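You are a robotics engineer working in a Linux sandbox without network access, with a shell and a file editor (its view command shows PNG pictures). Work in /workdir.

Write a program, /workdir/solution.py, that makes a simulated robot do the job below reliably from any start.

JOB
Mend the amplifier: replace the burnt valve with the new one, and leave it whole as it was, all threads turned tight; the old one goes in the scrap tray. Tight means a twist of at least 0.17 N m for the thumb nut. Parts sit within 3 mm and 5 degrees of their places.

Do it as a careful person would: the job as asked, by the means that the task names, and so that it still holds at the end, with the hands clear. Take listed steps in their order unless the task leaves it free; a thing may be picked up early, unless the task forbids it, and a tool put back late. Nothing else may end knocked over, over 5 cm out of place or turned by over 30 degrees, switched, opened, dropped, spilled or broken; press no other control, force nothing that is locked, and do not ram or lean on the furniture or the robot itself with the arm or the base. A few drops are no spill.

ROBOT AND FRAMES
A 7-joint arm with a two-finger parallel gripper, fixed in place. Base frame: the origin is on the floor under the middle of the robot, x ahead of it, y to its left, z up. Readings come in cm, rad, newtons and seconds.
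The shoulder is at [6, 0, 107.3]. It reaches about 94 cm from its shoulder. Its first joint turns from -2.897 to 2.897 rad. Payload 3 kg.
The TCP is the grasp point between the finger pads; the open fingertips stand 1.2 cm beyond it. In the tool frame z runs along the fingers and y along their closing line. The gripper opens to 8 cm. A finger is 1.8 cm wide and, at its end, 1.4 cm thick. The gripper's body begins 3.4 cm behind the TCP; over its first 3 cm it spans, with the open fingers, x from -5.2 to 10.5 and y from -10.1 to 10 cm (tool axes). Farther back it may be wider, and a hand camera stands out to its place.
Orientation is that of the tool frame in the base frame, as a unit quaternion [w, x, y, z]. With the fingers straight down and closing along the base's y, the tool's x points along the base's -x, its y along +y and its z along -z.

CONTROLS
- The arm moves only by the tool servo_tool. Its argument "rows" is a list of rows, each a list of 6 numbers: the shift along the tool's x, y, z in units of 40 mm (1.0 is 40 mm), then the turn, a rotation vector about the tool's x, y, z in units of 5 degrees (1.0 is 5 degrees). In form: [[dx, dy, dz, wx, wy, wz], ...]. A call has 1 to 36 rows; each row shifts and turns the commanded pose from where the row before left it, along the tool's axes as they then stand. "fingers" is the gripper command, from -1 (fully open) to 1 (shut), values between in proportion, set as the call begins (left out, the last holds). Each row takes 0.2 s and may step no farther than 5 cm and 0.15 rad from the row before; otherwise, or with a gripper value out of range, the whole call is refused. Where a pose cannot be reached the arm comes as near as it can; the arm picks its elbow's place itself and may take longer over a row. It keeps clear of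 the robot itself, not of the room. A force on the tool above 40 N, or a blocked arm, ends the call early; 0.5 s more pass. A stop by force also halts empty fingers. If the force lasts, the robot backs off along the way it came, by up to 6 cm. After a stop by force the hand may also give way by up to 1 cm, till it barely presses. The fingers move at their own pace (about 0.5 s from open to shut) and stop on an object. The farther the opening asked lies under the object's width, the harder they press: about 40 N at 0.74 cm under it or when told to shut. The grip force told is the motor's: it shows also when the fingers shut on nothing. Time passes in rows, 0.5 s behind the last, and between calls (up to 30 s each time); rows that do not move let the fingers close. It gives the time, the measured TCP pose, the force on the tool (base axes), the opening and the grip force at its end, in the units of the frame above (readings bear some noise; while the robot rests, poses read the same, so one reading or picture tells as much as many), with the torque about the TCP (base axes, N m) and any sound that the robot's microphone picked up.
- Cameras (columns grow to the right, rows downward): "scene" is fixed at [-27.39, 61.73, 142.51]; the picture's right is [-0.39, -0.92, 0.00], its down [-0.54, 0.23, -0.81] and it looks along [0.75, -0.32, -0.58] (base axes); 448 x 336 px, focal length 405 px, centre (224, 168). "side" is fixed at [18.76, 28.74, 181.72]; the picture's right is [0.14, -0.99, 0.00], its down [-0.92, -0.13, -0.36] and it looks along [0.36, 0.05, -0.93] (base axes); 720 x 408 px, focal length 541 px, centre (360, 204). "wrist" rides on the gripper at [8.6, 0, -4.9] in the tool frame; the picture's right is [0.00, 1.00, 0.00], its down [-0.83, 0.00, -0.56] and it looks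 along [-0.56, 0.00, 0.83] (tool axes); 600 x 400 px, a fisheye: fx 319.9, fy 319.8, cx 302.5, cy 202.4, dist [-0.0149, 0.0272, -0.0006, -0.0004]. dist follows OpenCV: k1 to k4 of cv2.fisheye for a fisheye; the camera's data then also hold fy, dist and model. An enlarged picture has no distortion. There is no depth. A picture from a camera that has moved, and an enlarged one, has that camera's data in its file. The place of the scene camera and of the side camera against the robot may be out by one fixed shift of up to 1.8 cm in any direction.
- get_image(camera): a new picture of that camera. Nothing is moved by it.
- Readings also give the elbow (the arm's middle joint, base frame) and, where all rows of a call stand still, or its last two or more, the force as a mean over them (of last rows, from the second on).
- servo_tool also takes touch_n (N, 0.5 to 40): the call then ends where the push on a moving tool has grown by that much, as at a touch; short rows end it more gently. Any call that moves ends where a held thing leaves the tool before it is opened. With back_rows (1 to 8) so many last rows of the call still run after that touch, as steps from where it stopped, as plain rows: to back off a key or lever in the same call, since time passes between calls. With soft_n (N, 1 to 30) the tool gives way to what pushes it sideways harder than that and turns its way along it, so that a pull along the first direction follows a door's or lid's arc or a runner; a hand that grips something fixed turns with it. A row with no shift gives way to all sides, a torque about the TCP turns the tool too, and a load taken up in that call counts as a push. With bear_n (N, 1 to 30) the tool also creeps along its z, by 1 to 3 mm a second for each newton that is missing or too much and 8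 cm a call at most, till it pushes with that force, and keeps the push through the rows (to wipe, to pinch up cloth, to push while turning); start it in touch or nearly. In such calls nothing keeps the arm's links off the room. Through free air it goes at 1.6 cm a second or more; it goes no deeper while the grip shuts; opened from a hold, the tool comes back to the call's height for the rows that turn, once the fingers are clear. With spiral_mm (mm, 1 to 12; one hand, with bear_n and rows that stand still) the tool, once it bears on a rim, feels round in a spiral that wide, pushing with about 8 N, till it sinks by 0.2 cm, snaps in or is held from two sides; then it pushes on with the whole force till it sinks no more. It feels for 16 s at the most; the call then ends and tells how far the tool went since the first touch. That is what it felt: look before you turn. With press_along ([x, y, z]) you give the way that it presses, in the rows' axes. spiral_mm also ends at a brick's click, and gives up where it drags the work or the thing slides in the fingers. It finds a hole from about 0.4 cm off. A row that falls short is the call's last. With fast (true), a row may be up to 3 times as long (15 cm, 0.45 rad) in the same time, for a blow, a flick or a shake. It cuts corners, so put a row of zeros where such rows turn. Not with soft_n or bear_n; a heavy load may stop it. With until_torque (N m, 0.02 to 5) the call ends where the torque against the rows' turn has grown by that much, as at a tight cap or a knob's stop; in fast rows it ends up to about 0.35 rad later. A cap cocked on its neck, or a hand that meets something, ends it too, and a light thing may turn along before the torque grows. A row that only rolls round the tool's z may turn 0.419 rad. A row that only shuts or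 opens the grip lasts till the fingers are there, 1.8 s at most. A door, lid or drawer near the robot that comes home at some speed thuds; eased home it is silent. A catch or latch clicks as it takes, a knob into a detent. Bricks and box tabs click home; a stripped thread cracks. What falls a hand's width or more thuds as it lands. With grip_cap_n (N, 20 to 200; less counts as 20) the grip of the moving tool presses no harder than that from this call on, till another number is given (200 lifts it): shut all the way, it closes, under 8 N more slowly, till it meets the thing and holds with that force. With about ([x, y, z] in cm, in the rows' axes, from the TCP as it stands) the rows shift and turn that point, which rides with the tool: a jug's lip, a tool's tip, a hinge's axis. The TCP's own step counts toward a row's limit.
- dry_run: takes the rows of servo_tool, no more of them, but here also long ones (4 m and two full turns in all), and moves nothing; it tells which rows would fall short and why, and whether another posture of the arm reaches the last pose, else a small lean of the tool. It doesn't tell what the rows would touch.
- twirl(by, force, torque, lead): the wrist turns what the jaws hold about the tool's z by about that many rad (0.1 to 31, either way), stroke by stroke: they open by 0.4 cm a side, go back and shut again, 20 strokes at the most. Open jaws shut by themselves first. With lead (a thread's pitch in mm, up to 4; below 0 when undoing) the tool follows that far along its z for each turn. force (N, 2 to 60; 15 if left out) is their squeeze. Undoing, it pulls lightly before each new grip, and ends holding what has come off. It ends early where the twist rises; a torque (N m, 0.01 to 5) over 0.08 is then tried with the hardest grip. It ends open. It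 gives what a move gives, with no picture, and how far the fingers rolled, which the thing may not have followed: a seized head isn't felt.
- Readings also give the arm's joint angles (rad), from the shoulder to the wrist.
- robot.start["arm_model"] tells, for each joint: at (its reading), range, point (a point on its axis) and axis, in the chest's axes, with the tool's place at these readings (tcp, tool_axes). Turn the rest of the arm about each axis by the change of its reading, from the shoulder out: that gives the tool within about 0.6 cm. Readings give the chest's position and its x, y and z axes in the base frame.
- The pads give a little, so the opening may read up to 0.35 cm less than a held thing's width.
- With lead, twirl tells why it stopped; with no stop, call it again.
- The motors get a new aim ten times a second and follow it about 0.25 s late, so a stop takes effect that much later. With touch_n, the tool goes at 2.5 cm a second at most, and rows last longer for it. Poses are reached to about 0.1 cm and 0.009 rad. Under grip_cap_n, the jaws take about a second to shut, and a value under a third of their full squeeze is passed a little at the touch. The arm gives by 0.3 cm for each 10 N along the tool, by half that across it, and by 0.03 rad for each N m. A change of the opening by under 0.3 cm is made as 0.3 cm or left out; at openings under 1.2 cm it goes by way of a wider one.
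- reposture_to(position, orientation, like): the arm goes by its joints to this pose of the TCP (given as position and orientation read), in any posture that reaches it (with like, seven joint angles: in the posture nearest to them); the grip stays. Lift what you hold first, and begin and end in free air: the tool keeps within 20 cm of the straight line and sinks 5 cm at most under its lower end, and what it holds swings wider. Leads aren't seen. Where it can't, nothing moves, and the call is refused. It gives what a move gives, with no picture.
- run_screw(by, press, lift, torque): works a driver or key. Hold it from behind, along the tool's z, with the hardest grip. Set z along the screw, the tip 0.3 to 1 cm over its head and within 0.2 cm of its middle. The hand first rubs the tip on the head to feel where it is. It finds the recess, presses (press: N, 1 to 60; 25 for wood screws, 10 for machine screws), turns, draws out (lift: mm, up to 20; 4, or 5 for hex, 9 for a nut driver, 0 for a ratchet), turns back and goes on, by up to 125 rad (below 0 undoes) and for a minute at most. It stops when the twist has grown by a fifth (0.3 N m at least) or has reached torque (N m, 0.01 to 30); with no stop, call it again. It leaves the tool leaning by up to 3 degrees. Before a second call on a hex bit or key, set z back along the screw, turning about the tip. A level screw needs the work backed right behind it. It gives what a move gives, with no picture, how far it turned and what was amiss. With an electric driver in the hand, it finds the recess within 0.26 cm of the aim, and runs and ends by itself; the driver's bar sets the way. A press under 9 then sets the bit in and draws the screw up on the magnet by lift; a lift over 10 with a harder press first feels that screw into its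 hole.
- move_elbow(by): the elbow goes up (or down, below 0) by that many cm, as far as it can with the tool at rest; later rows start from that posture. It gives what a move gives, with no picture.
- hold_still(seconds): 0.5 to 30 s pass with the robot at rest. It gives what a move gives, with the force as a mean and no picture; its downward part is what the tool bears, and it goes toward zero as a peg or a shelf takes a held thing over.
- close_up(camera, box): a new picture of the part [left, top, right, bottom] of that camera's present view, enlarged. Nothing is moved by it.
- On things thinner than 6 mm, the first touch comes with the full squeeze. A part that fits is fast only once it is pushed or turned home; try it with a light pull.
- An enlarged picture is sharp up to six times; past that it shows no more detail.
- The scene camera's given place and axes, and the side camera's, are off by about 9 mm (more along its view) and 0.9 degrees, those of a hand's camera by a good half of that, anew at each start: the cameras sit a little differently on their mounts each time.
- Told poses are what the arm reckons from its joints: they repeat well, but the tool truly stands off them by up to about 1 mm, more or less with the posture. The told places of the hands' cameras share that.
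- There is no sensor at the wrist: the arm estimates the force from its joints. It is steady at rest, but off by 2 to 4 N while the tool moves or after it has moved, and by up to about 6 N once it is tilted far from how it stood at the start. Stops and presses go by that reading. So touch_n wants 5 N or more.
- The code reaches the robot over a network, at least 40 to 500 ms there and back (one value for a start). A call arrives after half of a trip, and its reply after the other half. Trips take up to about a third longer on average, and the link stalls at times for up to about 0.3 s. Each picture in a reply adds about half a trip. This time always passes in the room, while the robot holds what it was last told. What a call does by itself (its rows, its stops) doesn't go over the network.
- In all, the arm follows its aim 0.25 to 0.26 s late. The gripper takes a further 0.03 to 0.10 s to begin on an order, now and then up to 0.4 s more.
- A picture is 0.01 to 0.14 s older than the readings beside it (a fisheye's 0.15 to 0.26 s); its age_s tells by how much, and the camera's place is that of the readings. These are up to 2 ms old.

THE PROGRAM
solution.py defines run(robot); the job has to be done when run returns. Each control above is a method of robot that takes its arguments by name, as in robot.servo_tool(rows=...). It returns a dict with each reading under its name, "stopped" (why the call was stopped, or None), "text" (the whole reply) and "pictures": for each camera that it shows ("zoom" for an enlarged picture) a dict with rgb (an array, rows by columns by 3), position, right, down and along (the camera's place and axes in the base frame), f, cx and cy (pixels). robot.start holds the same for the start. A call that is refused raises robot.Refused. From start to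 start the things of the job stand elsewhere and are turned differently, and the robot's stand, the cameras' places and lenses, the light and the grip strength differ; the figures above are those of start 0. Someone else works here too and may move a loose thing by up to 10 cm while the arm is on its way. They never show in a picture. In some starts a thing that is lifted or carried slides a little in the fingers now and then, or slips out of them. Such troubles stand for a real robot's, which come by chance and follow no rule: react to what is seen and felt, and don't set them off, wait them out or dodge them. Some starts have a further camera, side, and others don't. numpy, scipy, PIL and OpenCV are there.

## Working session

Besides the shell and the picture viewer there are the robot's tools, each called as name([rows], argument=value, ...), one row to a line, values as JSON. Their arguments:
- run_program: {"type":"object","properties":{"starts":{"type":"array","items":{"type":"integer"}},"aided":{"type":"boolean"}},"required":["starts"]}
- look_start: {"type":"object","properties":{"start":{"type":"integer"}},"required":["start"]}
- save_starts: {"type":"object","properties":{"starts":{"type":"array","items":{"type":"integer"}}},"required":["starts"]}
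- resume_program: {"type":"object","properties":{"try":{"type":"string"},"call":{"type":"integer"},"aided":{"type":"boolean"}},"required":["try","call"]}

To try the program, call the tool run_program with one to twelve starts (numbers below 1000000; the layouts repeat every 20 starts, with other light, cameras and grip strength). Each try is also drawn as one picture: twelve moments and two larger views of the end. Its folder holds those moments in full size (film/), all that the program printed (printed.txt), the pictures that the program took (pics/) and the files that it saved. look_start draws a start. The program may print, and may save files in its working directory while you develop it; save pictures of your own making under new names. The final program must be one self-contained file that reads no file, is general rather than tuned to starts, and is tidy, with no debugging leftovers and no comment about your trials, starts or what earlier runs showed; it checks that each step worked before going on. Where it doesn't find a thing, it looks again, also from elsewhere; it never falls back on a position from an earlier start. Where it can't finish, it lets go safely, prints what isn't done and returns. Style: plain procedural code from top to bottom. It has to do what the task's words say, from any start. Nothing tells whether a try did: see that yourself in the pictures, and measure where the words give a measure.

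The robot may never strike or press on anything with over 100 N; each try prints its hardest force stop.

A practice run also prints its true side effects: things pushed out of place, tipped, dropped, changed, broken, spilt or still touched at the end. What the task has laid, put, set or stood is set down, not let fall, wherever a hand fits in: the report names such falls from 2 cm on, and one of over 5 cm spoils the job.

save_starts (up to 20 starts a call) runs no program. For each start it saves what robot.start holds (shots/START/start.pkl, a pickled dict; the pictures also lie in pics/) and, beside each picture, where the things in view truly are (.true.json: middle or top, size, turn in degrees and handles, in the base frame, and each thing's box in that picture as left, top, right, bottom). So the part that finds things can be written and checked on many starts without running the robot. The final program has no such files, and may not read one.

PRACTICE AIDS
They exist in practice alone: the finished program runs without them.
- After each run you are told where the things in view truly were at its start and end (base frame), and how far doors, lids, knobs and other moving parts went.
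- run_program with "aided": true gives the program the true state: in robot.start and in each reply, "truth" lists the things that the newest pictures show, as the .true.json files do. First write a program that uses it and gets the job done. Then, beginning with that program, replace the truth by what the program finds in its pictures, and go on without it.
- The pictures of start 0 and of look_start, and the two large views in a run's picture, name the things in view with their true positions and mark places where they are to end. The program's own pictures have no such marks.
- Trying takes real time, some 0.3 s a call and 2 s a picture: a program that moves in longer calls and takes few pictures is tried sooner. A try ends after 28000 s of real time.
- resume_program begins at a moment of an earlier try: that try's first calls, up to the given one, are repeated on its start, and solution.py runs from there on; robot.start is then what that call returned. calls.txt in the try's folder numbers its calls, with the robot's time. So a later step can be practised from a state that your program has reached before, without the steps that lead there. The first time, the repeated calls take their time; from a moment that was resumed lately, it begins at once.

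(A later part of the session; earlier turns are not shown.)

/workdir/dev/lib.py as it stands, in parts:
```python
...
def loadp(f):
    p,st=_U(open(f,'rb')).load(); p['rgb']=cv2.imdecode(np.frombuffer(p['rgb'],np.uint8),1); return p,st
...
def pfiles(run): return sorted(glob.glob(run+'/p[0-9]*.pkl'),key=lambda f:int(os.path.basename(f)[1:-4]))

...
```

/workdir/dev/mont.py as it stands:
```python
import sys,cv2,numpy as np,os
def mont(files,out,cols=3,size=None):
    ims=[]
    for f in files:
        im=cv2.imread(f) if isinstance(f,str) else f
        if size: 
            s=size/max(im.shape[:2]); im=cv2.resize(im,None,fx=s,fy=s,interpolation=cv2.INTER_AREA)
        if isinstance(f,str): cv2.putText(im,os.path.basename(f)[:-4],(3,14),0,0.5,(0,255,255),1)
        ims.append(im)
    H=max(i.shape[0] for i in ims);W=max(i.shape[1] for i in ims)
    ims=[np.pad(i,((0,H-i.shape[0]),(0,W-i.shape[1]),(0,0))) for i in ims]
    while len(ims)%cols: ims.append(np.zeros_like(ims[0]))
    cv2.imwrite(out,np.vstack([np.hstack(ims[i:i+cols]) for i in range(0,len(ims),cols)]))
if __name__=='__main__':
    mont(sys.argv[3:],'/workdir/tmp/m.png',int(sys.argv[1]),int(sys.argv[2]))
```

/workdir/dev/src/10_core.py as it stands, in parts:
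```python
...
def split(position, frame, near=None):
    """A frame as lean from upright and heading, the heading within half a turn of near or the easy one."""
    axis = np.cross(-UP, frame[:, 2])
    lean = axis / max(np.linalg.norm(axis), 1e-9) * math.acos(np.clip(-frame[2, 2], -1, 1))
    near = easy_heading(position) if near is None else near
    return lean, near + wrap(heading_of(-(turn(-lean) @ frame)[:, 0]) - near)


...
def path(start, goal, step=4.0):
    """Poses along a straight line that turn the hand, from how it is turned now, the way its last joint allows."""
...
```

run_program(starts=[1012,1013,1014,1015,1016,1017,1018,1019,1024,1027,1029,1030])

```text
start 1012: the program ran to its end; ended at 1371 s after 421 calls; force stops 0; side effects: none; picture: runs/045_start1012/film.png
truly, at the start (base frame, cm): retainer bar middle [63.9, 43.3, 88.4], turned -45.0 degrees; valve middle [61.3, 45.9, 83.2], turned -45.0 degrees; valve middle [40.8, 62.2, 75.5], turned 21.0 degrees; thumb nut middle [57.4, 49.8, 89.5], turned -45.0 degrees; thumb nut middle [70.4, 36.8, 89.5], turned -45.0 degrees; burnt valve middle [66.4, 40.8, 83.2], turned -45.0 degrees; scrap tray top [81.5, 24.2, 74.4], turned -45.0 degrees
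truly, at the end (base frame, cm): retainer bar middle [63.7, 43.3, 88.4], turned -45.0 degrees; valve middle [61.3, 45.9, 83.2], turned -45.0 degrees; valve middle [66.3, 40.7, 83.2], turned -136.0 degrees; thumb nut middle [57.3, 49.8, 89.5], turned 60.0 degrees; thumb nut middle [70.3, 36.8, 89.5], turned 25.0 degrees; burnt valve middle [81.4, 24.4, 75.9], turned 115.0 degrees; scrap tray top [81.5, 24.2, 74.4], turned -45.0 degrees; valve amplifier middle [66.1, 45.6, 82.1], turned -45.0 degrees; scrap tray middle [81.5, 24.2, 75.5], turned -45.0 degrees; amplifier leaflet middle [94.7, 59.2, 87.3], turned -38.0 degrees; valve holder middle [46.5, 56.7, 75.1], turned -60.0 degrees
The left nut is tight: it took a twist of 0.31 N m.
The right nut is tight: it took a twist of 0.58 N m.
The amplifier is mended.

start 1013: the program ran to its end; ended at 1404 s after 478 calls; force stops 0; side effects: none; picture: runs/045_start1013/film.png
truly, at the start (base frame, cm): retainer bar middle [53.2, 39.8, 88.4], turned -45.0 degrees; valve middle [50.7, 42.4, 83.2], turned -45.0 degrees; valve middle [45.5, 58.2, 75.5], turned -33.0 degrees; thumb nut middle [46.7, 46.3, 89.5], turned -45.0 degrees; thumb nut middle [59.8, 33.3, 89.5], turned -45.0 degrees; burnt valve middle [55.8, 37.3, 83.2], turned -45.0 degrees; scrap tray top [70.9, 20.7, 74.4], turned -45.0 degrees
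truly, at the end (base frame, cm): retainer bar middle [53.2, 39.9, 88.4], turned -45.0 degrees; valve middle [50.6, 42.3, 83.2], turned -45.0 degrees; valve middle [55.7, 37.2, 83.2], turned -46.0 degrees; thumb nut middle [46.7, 46.3, 89.5], turned 75.0 degrees; thumb nut middle [59.7, 33.3, 89.5], turned 129.0 degrees; burnt valve middle [70.6, 20.0, 75.9], turned -48.0 degrees; scrap tray top [70.9, 20.7, 74.4], turned -45.0 degrees; scrap tray middle [70.9, 20.7, 75.5], turned -45.0 degrees; valve amplifier middle [55.5, 42.1, 82.1], turned -45.0 degrees; amplifier leaflet middle [65.3, 63.8, 87.3], turned -43.0 degrees
The left nut is tight: it took a twist of 0.40 N m.
The right nut is tight: it took a twist of 0.34 N m.
The amplifier is mended.

start 1014: the program ran to its end; ended at 1339 s after 419 calls; force stops 0; side effects: none; picture: runs/045_start1014/film.png
truly, at the start (base frame, cm): retainer bar middle [67.4, 25.7, 88.4], turned -45.0 degrees; valve middle [64.8, 28.2, 83.2], turned -45.0 degrees; valve middle [44.8, 34.1, 75.5], turned 118.0 degrees; thumb nut middle [60.9, 32.2, 89.5], turned -45.0 degrees; thumb nut middle [73.9, 19.1, 89.5], turned -45.0 degrees; burnt valve middle [69.9, 23.1, 83.2], turned -45.0 degrees; scrap tray top [85.1, 6.6, 74.4], turned -45.0 degrees
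truly, at the end (base frame, cm): retainer bar middle [67.3, 25.7, 88.4], turned -45.0 degrees; valve middle [64.8, 28.2, 83.2], turned -45.0 degrees; valve middle [69.9, 23.1, 83.2], turned -1.0 degrees; thumb nut middle [60.8, 32.1, 89.5], turned 79.0 degrees; thumb nut middle [73.8, 19.1, 89.5], turned 20.0 degrees; burnt valve middle [84.7, 6.8, 75.9], turned 146.0 degrees; scrap tray top [85.1, 6.6, 74.4], turned -45.0 degrees; valve amplifier middle [69.7, 28.0, 82.1], turned -45.0 degrees; valve holder middle [48.6, 27.2, 75.1], turned -41.0 degrees; amplifier leaflet middle [82.5, 48.9, 87.3], turned -44.0 degrees; scrap tray middle [85.1, 6.6, 75.5], turned -45.0 degrees
The left nut is tight: it took a twist of 0.44 N m.
The right nut is tight: it took a twist of 0.42 N m.
The amplifier is mended.

start 1015: the program ran to its end; ended at 1351 s after 392 calls; force stops 0; side effects: none; picture: runs/045_start1015/film.png
truly, at the start (base frame, cm): retainer bar middle [70.9, 36.3, 88.4], turned -45.0 degrees; valve middle [68.4, 38.8, 83.2], turned -45.0 degrees; valve middle [43.0, 57.0, 75.5], turned 29.0 degrees; thumb nut middle [64.4, 42.8, 89.5], turned -45.0 degrees; thumb nut middle [77.4, 29.8, 89.5], turned -45.0 degrees; burnt valve middle [73.5, 33.7, 83.2], turned -45.0 degrees; scrap tray top [88.6, 17.2, 74.4], turned -45.0 degrees; valve holder middle [50.4, 51.1, 75.1], turned -45.0 degrees
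truly, at the end (base frame, cm): retainer bar middle [70.9, 36.2, 88.4], turned -45.0 degrees; valve middle [68.3, 38.8, 83.2], turned -45.0 degrees; valve middle [73.4, 33.7, 83.2], turned -46.0 degrees; thumb nut middle [64.4, 42.8, 89.5], turned 70.0 degrees; thumb nut middle [77.4, 29.7, 89.5], turned -132.0 degrees; burnt valve middle [88.2, 17.2, 75.9], turned 149.0 degrees; scrap tray top [88.6, 17.2, 74.4], turned -45.0 degrees; valve amplifier middle [73.2, 38.6, 82.1], turned -45.0 degrees; scrap tray middle [88.6, 17.2, 75.5], turned -45.0 degrees; amplifier leaflet middle [86.8, 61.5, 87.3], turned -38.0 degrees; valve holder middle [50.4, 51.1, 75.1], turned -45.0 degrees
Setback: the bar slipped out of the fingers
The left nut is tight: it took a twist of 0.43 N m.
The right nut is tight: it took a twist of 0.46 N m.
The amplifier is mended.

start 1016: the program ran to its end; ended at 1543 s after 480 calls; force stops 0; side effects: none; picture: runs/045_start1016/film.png
truly, at the start (base frame, cm): retainer bar middle [56.8, 43.3, 88.4], turned -45.0 degrees; valve middle [54.2, 45.9, 83.2], turned -45.0 degrees; valve middle [47.0, 60.3, 75.5], turned -12.0 degrees; thumb nut middle [50.3, 49.8, 89.5], turned -45.0 degrees; thumb nut middle [63.3, 36.8, 89.5], turned -45.0 degrees; burnt valve middle [59.3, 40.8, 83.2], turned -45.0 degrees; scrap tray top [74.5, 24.2, 74.4], turned -45.0 degrees
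truly, at the end (base frame, cm): retainer bar middle [56.7, 43.4, 88.4], turned -45.0 degrees; valve middle [54.2, 45.9, 83.2], turned -45.0 degrees; valve middle [59.3, 40.8, 83.2], turned 179.0 degrees; thumb nut middle [50.2, 49.8, 89.5], turned 80.0 degrees; thumb nut middle [63.2, 36.8, 89.5], turned 81.0 degrees; burnt valve middle [73.5, 23.7, 75.9], turned 116.0 degrees; scrap tray top [74.5, 24.2, 74.4], turned -45.0 degrees; scrap tray middle [74.5, 24.2, 75.5], turned -45.0 degrees; valve amplifier middle [59.1, 45.6, 82.1], turned -45.0 degrees; amplifier leaflet middle [71.8, 71.7, 87.3], turned -46.0 degrees
Setback: the bar is no longer where it was
The left nut is tight: it took a twist of 0.43 N m.
The right nut is tight: it took a twist of 0.49 N m.
The amplifier is mended.

start 1017: the program ran to its end; ended at 1338 s after 403 calls; force stops 0; side effects: none; picture: runs/045_start1017/film.png
truly, at the start (base frame, cm): retainer bar middle [60.3, 39.8, 88.4], turned -45.0 degrees; valve middle [57.8, 42.3, 83.2], turned -45.0 degrees; valve middle [37.9, 47.2, 75.5], turned -120.0 degrees; thumb nut middle [53.8, 46.3, 89.5], turned -45.0 degrees; thumb nut middle [66.8, 33.3, 89.5], turned -45.0 degrees; burnt valve middle [62.9, 37.3, 83.2], turned -45.0 degrees; scrap tray top [78.0, 20.7, 74.4], turned -45.0 degrees
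truly, at the end (base frame, cm): retainer bar middle [60.3, 39.9, 88.4], turned -45.0 degrees; valve middle [57.7, 42.3, 83.2], turned -45.0 degrees; valve middle [62.8, 37.2, 83.2], turned -91.0 degrees; thumb nut middle [53.8, 46.3, 89.5], turned 82.0 degrees; thumb nut middle [66.8, 33.3, 89.5], turned 77.0 degrees; burnt valve middle [77.8, 20.5, 75.9], turned 148.0 degrees; scrap tray top [78.0, 20.7, 74.4], turned -45.0 degrees; valve amplifier middle [62.6, 42.1, 82.1], turned -45.0 degrees; valve holder middle [39.8, 54.7, 75.1], turned -45.0 degrees; amplifier leaflet middle [74.9, 70.2, 87.3], turned -44.0 degrees; scrap tray middle [78.0, 20.7, 75.5], turned -45.0 degrees
The left nut is tight: it took a twist of 0.44 N m.
The right nut is tight: it took a twist of 0.42 N m.
The amplifier is mended.

start 1018: the program ran to its end; ended at 1353 s after 446 calls; force stops 0; side effects: none; picture: runs/045_start1018/film.png
truly, at the start (base frame, cm): retainer bar middle [60.8, -14.5, 88.4], turned -90.0 degrees; valve middle [60.8, -10.9, 83.2], turned -90.0 degrees; valve middle [58.6, 4.0, 75.5], turned 89.0 degrees; thumb nut middle [60.8, -5.3, 89.5], turned -90.0 degrees; thumb nut middle [60.8, -23.7, 89.5], turned -90.0 degrees; burnt valve middle [60.8, -18.1, 83.2], turned -90.0 degrees; scrap tray top [59.8, -40.5, 74.4], turned -90.0 degrees; valve holder middle [56.8, 10.5, 75.1], turned -90.0 degrees; knurled bushing middle [51.2, 36.8, 74.4], turned -90.0 degrees; knurled bushing middle [46.0, 36.8, 74.4], turned -90.0 degrees; knurled bushing middle [51.2, 42.0, 74.4], turned -90.0 degrees; knurled bushing middle [46.0, 42.0, 74.4], turned -90.0 degrees
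truly, at the end (base frame, cm): retainer bar middle [60.8, -14.4, 88.4], turned -90.0 degrees; valve middle [60.7, -10.9, 83.2], turned -90.0 degrees; valve middle [60.7, -18.1, 83.2], turned 44.0 degrees; thumb nut middle [60.7, -5.3, 89.5], turned -10.0 degrees; thumb nut middle [60.7, -23.7, 89.5], turned 74.0 degrees; burnt valve middle [60.1, -40.4, 75.9], turned 105.0 degrees; scrap tray top [59.8, -40.5, 74.4], turned -90.0 degrees; scrap tray middle [59.8, -40.5, 75.5], turned -90.0 degrees; valve amplifier middle [64.0, -14.5, 82.1], turned -90.0 degrees; amplifier leaflet middle [88.7, -19.0, 87.3], turned -98.0 degrees
The left nut is tight: it took a twist of 0.41 N m.
The right nut is tight: it took a twist of 0.34 N m.
The amplifier is mended.

start 1019: the program ran to its end; ended at 1331 s after 443 calls; force stops 0; side effects: none; picture: runs/045_start1019/film.png
truly, at the start (base frame, cm): retainer bar middle [25.7, -67.4, 88.4], turned -135.0 degrees; valve middle [28.2, -64.8, 83.2], turned -135.0 degrees; valve middle [41.7, -55.2, 75.5], turned 123.0 degrees; thumb nut middle [32.2, -60.9, 89.5], turned -135.0 degrees; thumb nut middle [19.2, -73.9, 89.5], turned -135.0 degrees; burnt valve middle [23.1, -69.9, 83.2], turned -135.0 degrees; scrap tray top [6.6, -85.1, 74.4], turned -135.0 degrees
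truly, at the end (base frame, cm): retainer bar middle [25.6, -67.4, 88.4], turned -135.0 degrees; valve middle [28.2, -64.8, 83.2], turned -135.0 degrees; valve middle [23.1, -69.9, 83.2], turned 179.0 degrees; thumb nut middle [32.2, -60.8, 89.5], turned -11.0 degrees; thumb nut middle [19.1, -73.8, 89.5], turned 123.0 degrees; burnt valve middle [6.8, -85.0, 75.9], turned 44.0 degrees; scrap tray top [6.6, -85.1, 74.4], turned -135.0 degrees; valve amplifier middle [28.0, -69.6, 82.1], turned -135.0 degrees; scrap tray middle [6.6, -85.1, 75.5], turned -135.0 degrees; amplifier leaflet middle [47.2, -90.8, 87.3], turned -151.0 degrees; valve holder middle [40.5, -46.9, 75.1], turned -135.0 degrees
Setback: the bar is no longer where it was
The left nut is tight: it took a twist of 0.43 N m.
The right nut is tight: it took a twist of 0.37 N m.
The amplifier is mended.

start 1024: the program ran to its end; ended at 1329 s after 432 calls; force stops 0; side effects: none; picture: runs/045_start1024/film.png
truly, at the start (base frame, cm): retainer bar middle [49.7, 29.2, 88.4], turned -45.0 degrees; valve middle [47.2, 31.7, 83.2], turned -45.0 degrees; valve middle [33.6, 47.6, 75.5], turned 55.0 degrees; thumb nut middle [43.2, 35.7, 89.5], turned -45.0 degrees; thumb nut middle [56.2, 22.7, 89.5], turned -45.0 degrees; burnt valve middle [52.3, 26.6, 83.2], turned -45.0 degrees; scrap tray top [67.4, 10.1, 74.4], turned -45.0 degrees
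truly, at the end (base frame, cm): retainer bar middle [49.5, 29.1, 88.4], turned -45.0 degrees; valve middle [47.1, 31.7, 83.2], turned -45.0 degrees; valve middle [52.2, 26.6, 83.2], turned 89.0 degrees; thumb nut middle [43.1, 35.7, 89.5], turned 95.0 degrees; thumb nut middle [56.1, 22.6, 89.5], turned 117.0 degrees; burnt valve middle [67.7, 10.3, 75.9], turned -62.0 degrees; scrap tray top [67.4, 10.1, 74.4], turned -45.0 degrees; valve amplifier middle [52.0, 31.5, 82.1], turned -45.0 degrees; valve holder middle [29.2, 44.1, 75.1], turned -45.0 degrees; amplifier leaflet middle [72.7, 43.4, 87.3], turned -52.0 degrees; scrap tray middle [67.4, 10.1, 75.5], turned -45.0 degrees
Setback: the right nut is no longer where it was
The left nut is tight: it took a twist of 0.46 N m.
The right nut is tight: it took a twist of 0.56 N m.
The amplifier is mended.

start 1027: the program ran to its end; ended at 1368 s after 453 calls; force stops 0; side effects: none; picture: runs/045_start1027/film.png
truly, at the start (base frame, cm): retainer bar middle [39.8, -60.3, 88.4], turned -135.0 degrees; valve middle [42.4, -57.8, 83.2], turned -135.0 degrees; valve middle [53.4, -39.2, 75.5], turned 72.0 degrees; thumb nut middle [46.3, -53.8, 89.5], turned -135.0 degrees; thumb nut middle [33.3, -66.8, 89.5], turned -135.0 degrees; burnt valve middle [37.3, -62.8, 83.2], turned -135.0 degrees; scrap tray top [20.7, -78.0, 74.4], turned -135.0 degrees
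truly, at the end (base frame, cm): retainer bar middle [39.8, -60.3, 88.4], turned -135.0 degrees; valve middle [42.4, -57.7, 83.2], turned -135.0 degrees; valve middle [37.3, -62.8, 83.2], turned -46.0 degrees; thumb nut middle [46.3, -53.7, 89.5], turned 25.0 degrees; thumb nut middle [33.3, -66.7, 89.5], turned -36.0 degrees; burnt valve middle [21.0, -77.8, 75.9], turned 59.0 degrees; scrap tray top [20.7, -78.0, 74.4], turned -135.0 degrees; valve amplifier middle [42.1, -62.6, 82.1], turned -135.0 degrees; valve holder middle [55.5, -34.0, 75.1], turned -150.0 degrees; amplifier leaflet middle [54.8, -85.8, 87.3], turned -148.0 degrees; scrap tray middle [20.7, -78.0, 75.5], turned -135.0 degrees
Setback: the bar is no longer where it was
The left nut is tight: it took a twist of 0.43 N m.
The right nut is tight: it took a twist of 0.42 N m.
The amplifier is mended.

start 1029: the program ran to its end; ended at 1445 s after 451 calls; force stops 0; side effects: none; picture: runs/045_start1029/film.png
truly, at the start (base frame, cm): retainer bar middle [63.9, 43.3, 88.4], turned -45.0 degrees; valve middle [61.3, 45.9, 83.2], turned -45.0 degrees; valve middle [43.5, 46.1, 75.5], turned -20.0 degrees; thumb nut middle [57.4, 49.8, 89.5], turned -45.0 degrees; thumb nut middle [70.4, 36.8, 89.5], turned -45.0 degrees; burnt valve middle [66.4, 40.8, 83.2], turned -45.0 degrees; scrap tray top [81.5, 24.2, 74.4], turned -45.0 degrees; valve holder middle [47.7, 42.8, 75.1], turned -6.0 degrees
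truly, at the end (base frame, cm): retainer bar middle [63.9, 43.3, 88.4], turned -45.0 degrees; valve middle [61.3, 45.9, 83.2], turned -45.0 degrees; valve middle [66.4, 40.8, 83.2], turned -46.0 degrees; thumb nut middle [57.3, 49.8, 89.5], turned 103.0 degrees; thumb nut middle [70.3, 36.8, 89.5], turned 51.0 degrees; burnt valve middle [80.9, 25.0, 75.9], turned 114.0 degrees; scrap tray top [81.5, 24.2, 74.4], turned -45.0 degrees; valve amplifier middle [66.2, 45.6, 82.1], turned -45.0 degrees; valve holder middle [47.8, 42.8, 75.1], turned -6.0 degrees; scrap tray middle [81.5, 24.2, 75.5], turned -45.0 degrees; amplifier leaflet middle [93.6, 63.4, 87.3], turned -43.0 degrees
Setback: the right nut is no longer where it was
The left nut is tight: it took a twist of 0.47 N m.
The right nut is tight: it took a twist of 0.44 N m.
The amplifier is mended.

start 1030: the program ran to its end; ended at 1480 s after 453 calls; force stops 0; side effects: none; picture: runs/045_start1030/film.png
truly, at the start (base frame, cm): retainer bar middle [56.8, 29.2, 88.4], turned -45.0 degrees; valve middle [54.2, 31.7, 83.2], turned -45.0 degrees; valve middle [36.2, 29.5, 75.5], turned -60.0 degrees; thumb nut middle [50.3, 35.7, 89.5], turned -45.0 degrees; thumb nut middle [63.3, 22.7, 89.5], turned -45.0 degrees; burnt valve middle [59.3, 26.7, 83.2], turned -45.0 degrees; scrap tray top [74.5, 10.1, 74.4], turned -45.0 degrees; valve holder middle [32.2, 34.2, 75.1], turned -49.0 degrees
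truly, at the end (base frame, cm): retainer bar middle [56.8, 29.2, 88.4], turned -45.0 degrees; valve middle [54.2, 31.7, 83.2], turned -45.0 degrees; valve middle [59.3, 26.6, 83.2], turned 44.0 degrees; thumb nut middle [50.2, 35.7, 89.5], turned 124.0 degrees; thumb nut middle [63.2, 22.7, 89.5], turned 77.0 degrees; burnt valve middle [74.8, 10.9, 75.9], turned 149.0 degrees; scrap tray top [74.5, 10.1, 74.4], turned -45.0 degrees; scrap tray middle [74.5, 10.1, 75.5], turned -45.0 degrees; valve amplifier middle [59.1, 31.5, 82.1], turned -45.0 degrees; amplifier leaflet middle [78.1, 53.8, 87.3], turned -42.0 degrees
Setback: the left nut is no longer where it was
The left nut is tight: it took a twist of 0.44 N m.
The right nut is tight: it took a twist of 0.53 N m.
The amplifier is mended.
```

```bash
cd /workdir; cat > tmp/endoff.py <<'EOF'
import sys; sys.path.insert(0,'/workdir/dev')
from lib import *
for run in sorted(glob.glob('runs/039_start*')+glob.glob('runs/042_start*')):
    if not os.path.exists(run+'/state_18.pkl'): continue
    fs=pfiles(run); a=loadp(fs[1])[1]; b=loadp(fs[-1])[1]
    ax=b['axes']; out=[]
    for t in a['truth']:
        if t['name'] in('retainer bar','thumb nut','valve amplifier','burnt valve'):
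            p=np.array(t['centre']); c=[s for s in b['truth'] if s['name']==(t['name'] if t['name']!='burnt valve' else 'valve')]
            if c:
                s=min(c,key=lambda s:np.linalg.norm(np.array(s['centre'])-p)); d=np.array(s['centre'])-p
                if np.linalg.norm(d)<2: out.append('%s %s'%(t['name'].split()[-1][:3],(d@ax).round(2)[:2]))
    print(run[5:],*out)
print(a['truth'][0])
EOF
python3 tmp/endoff.py 2>&1 | tail -24 | cut -c1-200
```

```text
039_start60 bar [-0.07 -0.07] nut [0. 0.] nut [-0.14 -0.14] val [-0.   -0.14] amp [-0.07 -0.07]
039_start61 bar [ 0.07 -0.07] nut [-0.   -0.14] nut [-0.   -0.14] val [-0.07 -0.07] amp [-0.07 -0.07]
039_start62 bar [-0.07 -0.07] nut [-0.07 -0.07] nut [-0.07 -0.07] val [-0.07 -0.07] amp [ 0.   -0.14]
039_start63 bar [ 0.   -0.14] nut [-0.07 -0.07] nut [-0.07 -0.07] val [0. 0.] amp [0. 0.]
039_start64 bar [ 0.07 -0.07] nut [-0.07 -0.07] nut [ 0.   -0.14] val [-0.14 -0.14] amp [0. 0.]
039_start67 bar [ 0.   -0.14] nut [0. 0.] nut [-0.07 -0.07] val [ 0.   -0.14] amp [0. 0.]
039_start68 bar [ 0.07 -0.07] nut [-0.07 -0.07] nut [0. 0.] val [ 0.07 -0.07] amp [0. 0.]
039_start69 bar [0. 0.] nut [ 0.07 -0.07] nut [-0.07 -0.07] val [-0.07 -0.07] amp [ 0.   -0.14]
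039_start70 bar [-0.07 -0.07] nut [-0.07 -0.07] nut [-0.07 -0.07] val [ 0.   -0.14] amp [-0.07 -0.07]
039_start73 bar [-0.07 -0.07] nut [0. 0.] nut [-0.07 -0.07] val [ 0.   -0.14] amp [-0.07 -0.07]
039_start76 bar [-0.07  0.07] nut [-0.07 -0.07] nut [0. 0.] val [0. 0.] amp [ 0.07 -0.07]
039_start78 bar [ 0.  -0.2] nut [-0.1 -0.1] nut [-0.1 -0.2] val [-0.1 -0.2] amp [ 0.  -0.2]
042_start109 bar [-0.07 -0.07] nut [ 0.07 -0.07] nut [-0.07 -0.07] val [-0.07 -0.07] amp [-0.   -0.14]
042_start116 bar [-0.07  0.07] nut [-0.   -0.14] nut [0. 0.] val [0. 0.] amp [0. 0.]
042_start120 bar [-0.07  0.07] nut [0. 0.] nut [-0.07 -0.07] val [ 0.   -0.14] amp [-0.07 -0.07]
042_start121 bar [-0.07 -0.07] nut [ 0.   -0.14] nut [ 0.   -0.14] val [-0.07 -0.07] amp [ 0.   -0.14]
042_start123 bar [-0.07 -0.07] nut [-0.07 -0.07] nut [-0.07 -0.07] val [0. 0.] amp [0. 0.]
042_start125 bar [-0.07 -0.07] nut [-0.07 -0.07] nut [-0.07 -0.07] val [0. 0.] amp [0. 0.]
042_start130 bar [-0.07 -0.07] nut [-0.07 -0.07] nut [-0.07 -0.07] val [ 0.   -0.14] amp [-0.07 -0.07]
042_start133 bar [ 0.07 -0.07] nut [0. 0.] nut [-0.07 -0.07] val [ 0.   -0.14] amp [-0.07 -0.07]
042_start71 bar [ 0.   -0.14] nut [-0.07 -0.07] nut [-0.07 -0.07] val [ 0.07 -0.07] amp [ 0.07 -0.07]
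{'name': 'retainer bar', 'centre': [56.8, 22.1, 88.4], 'size': [21.2, 2.4, 1.0], 'yaw': -45.0, 'tilt': 0, 'foot_top_z': [87.9, 88.9]}
```

View /workdir/runs/045_start1015/film.png

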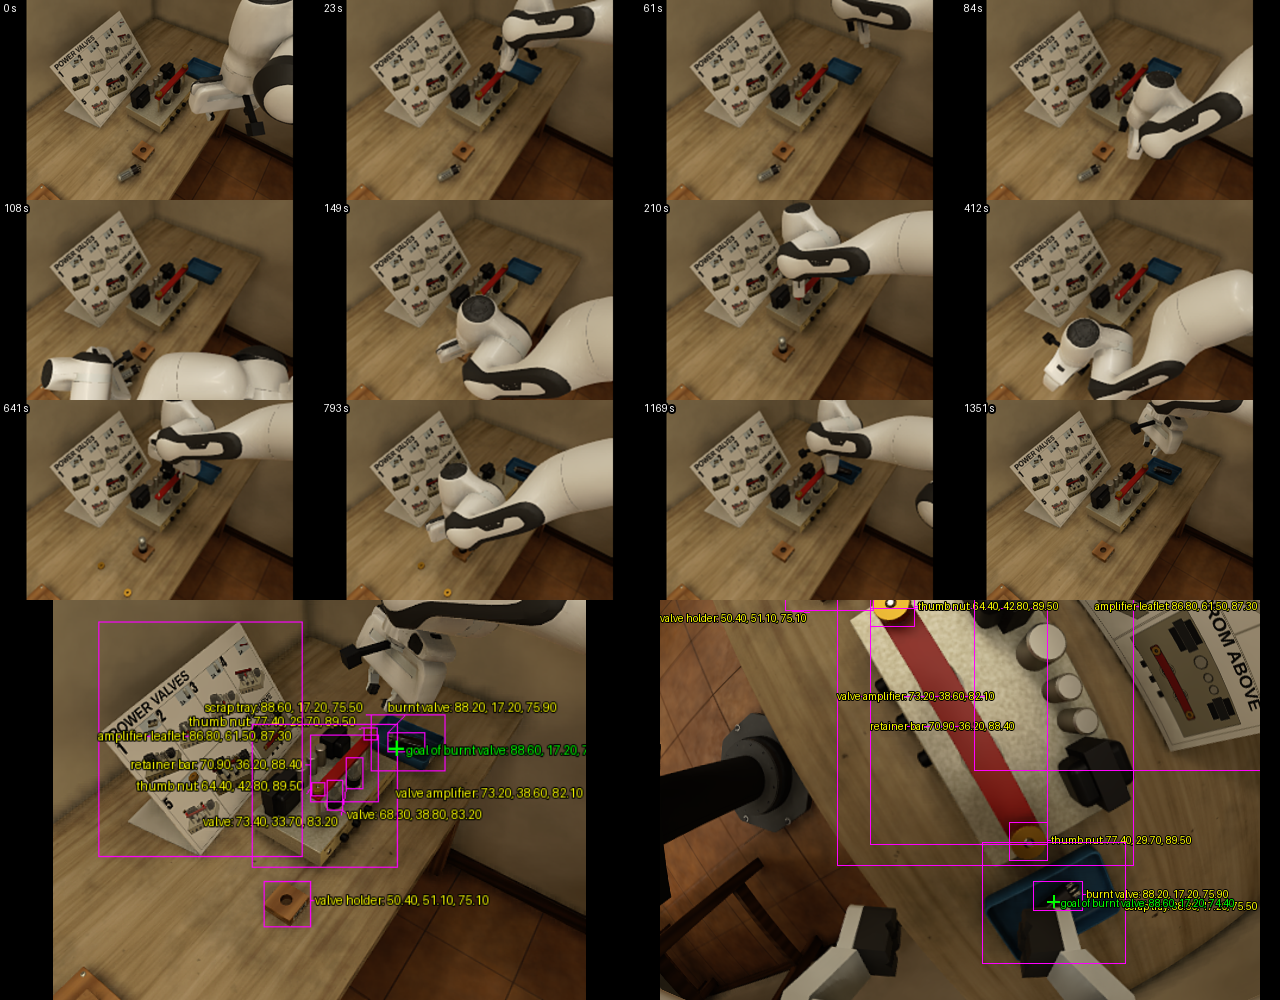

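```bash
cd /workdir && cmp solution.py runs/045_start1030/solution.py && echo same; grep -nE "dbg|truth|open\(|pickle|TODO|trial|layout" solution.py; grep -n "print(" solution.py
```

```text
same
1557:            print(f"The {name} is tight: it took a twist of {last.max():.2f} N m.")
1822:            print("Setback:", mishap)
1833:        print("Setback:", mishap)
1878:            print("Not done:", "; ".join(words for words, *_ in STEPS[done:]))
1880:    print("The amplifier is mended.")
```

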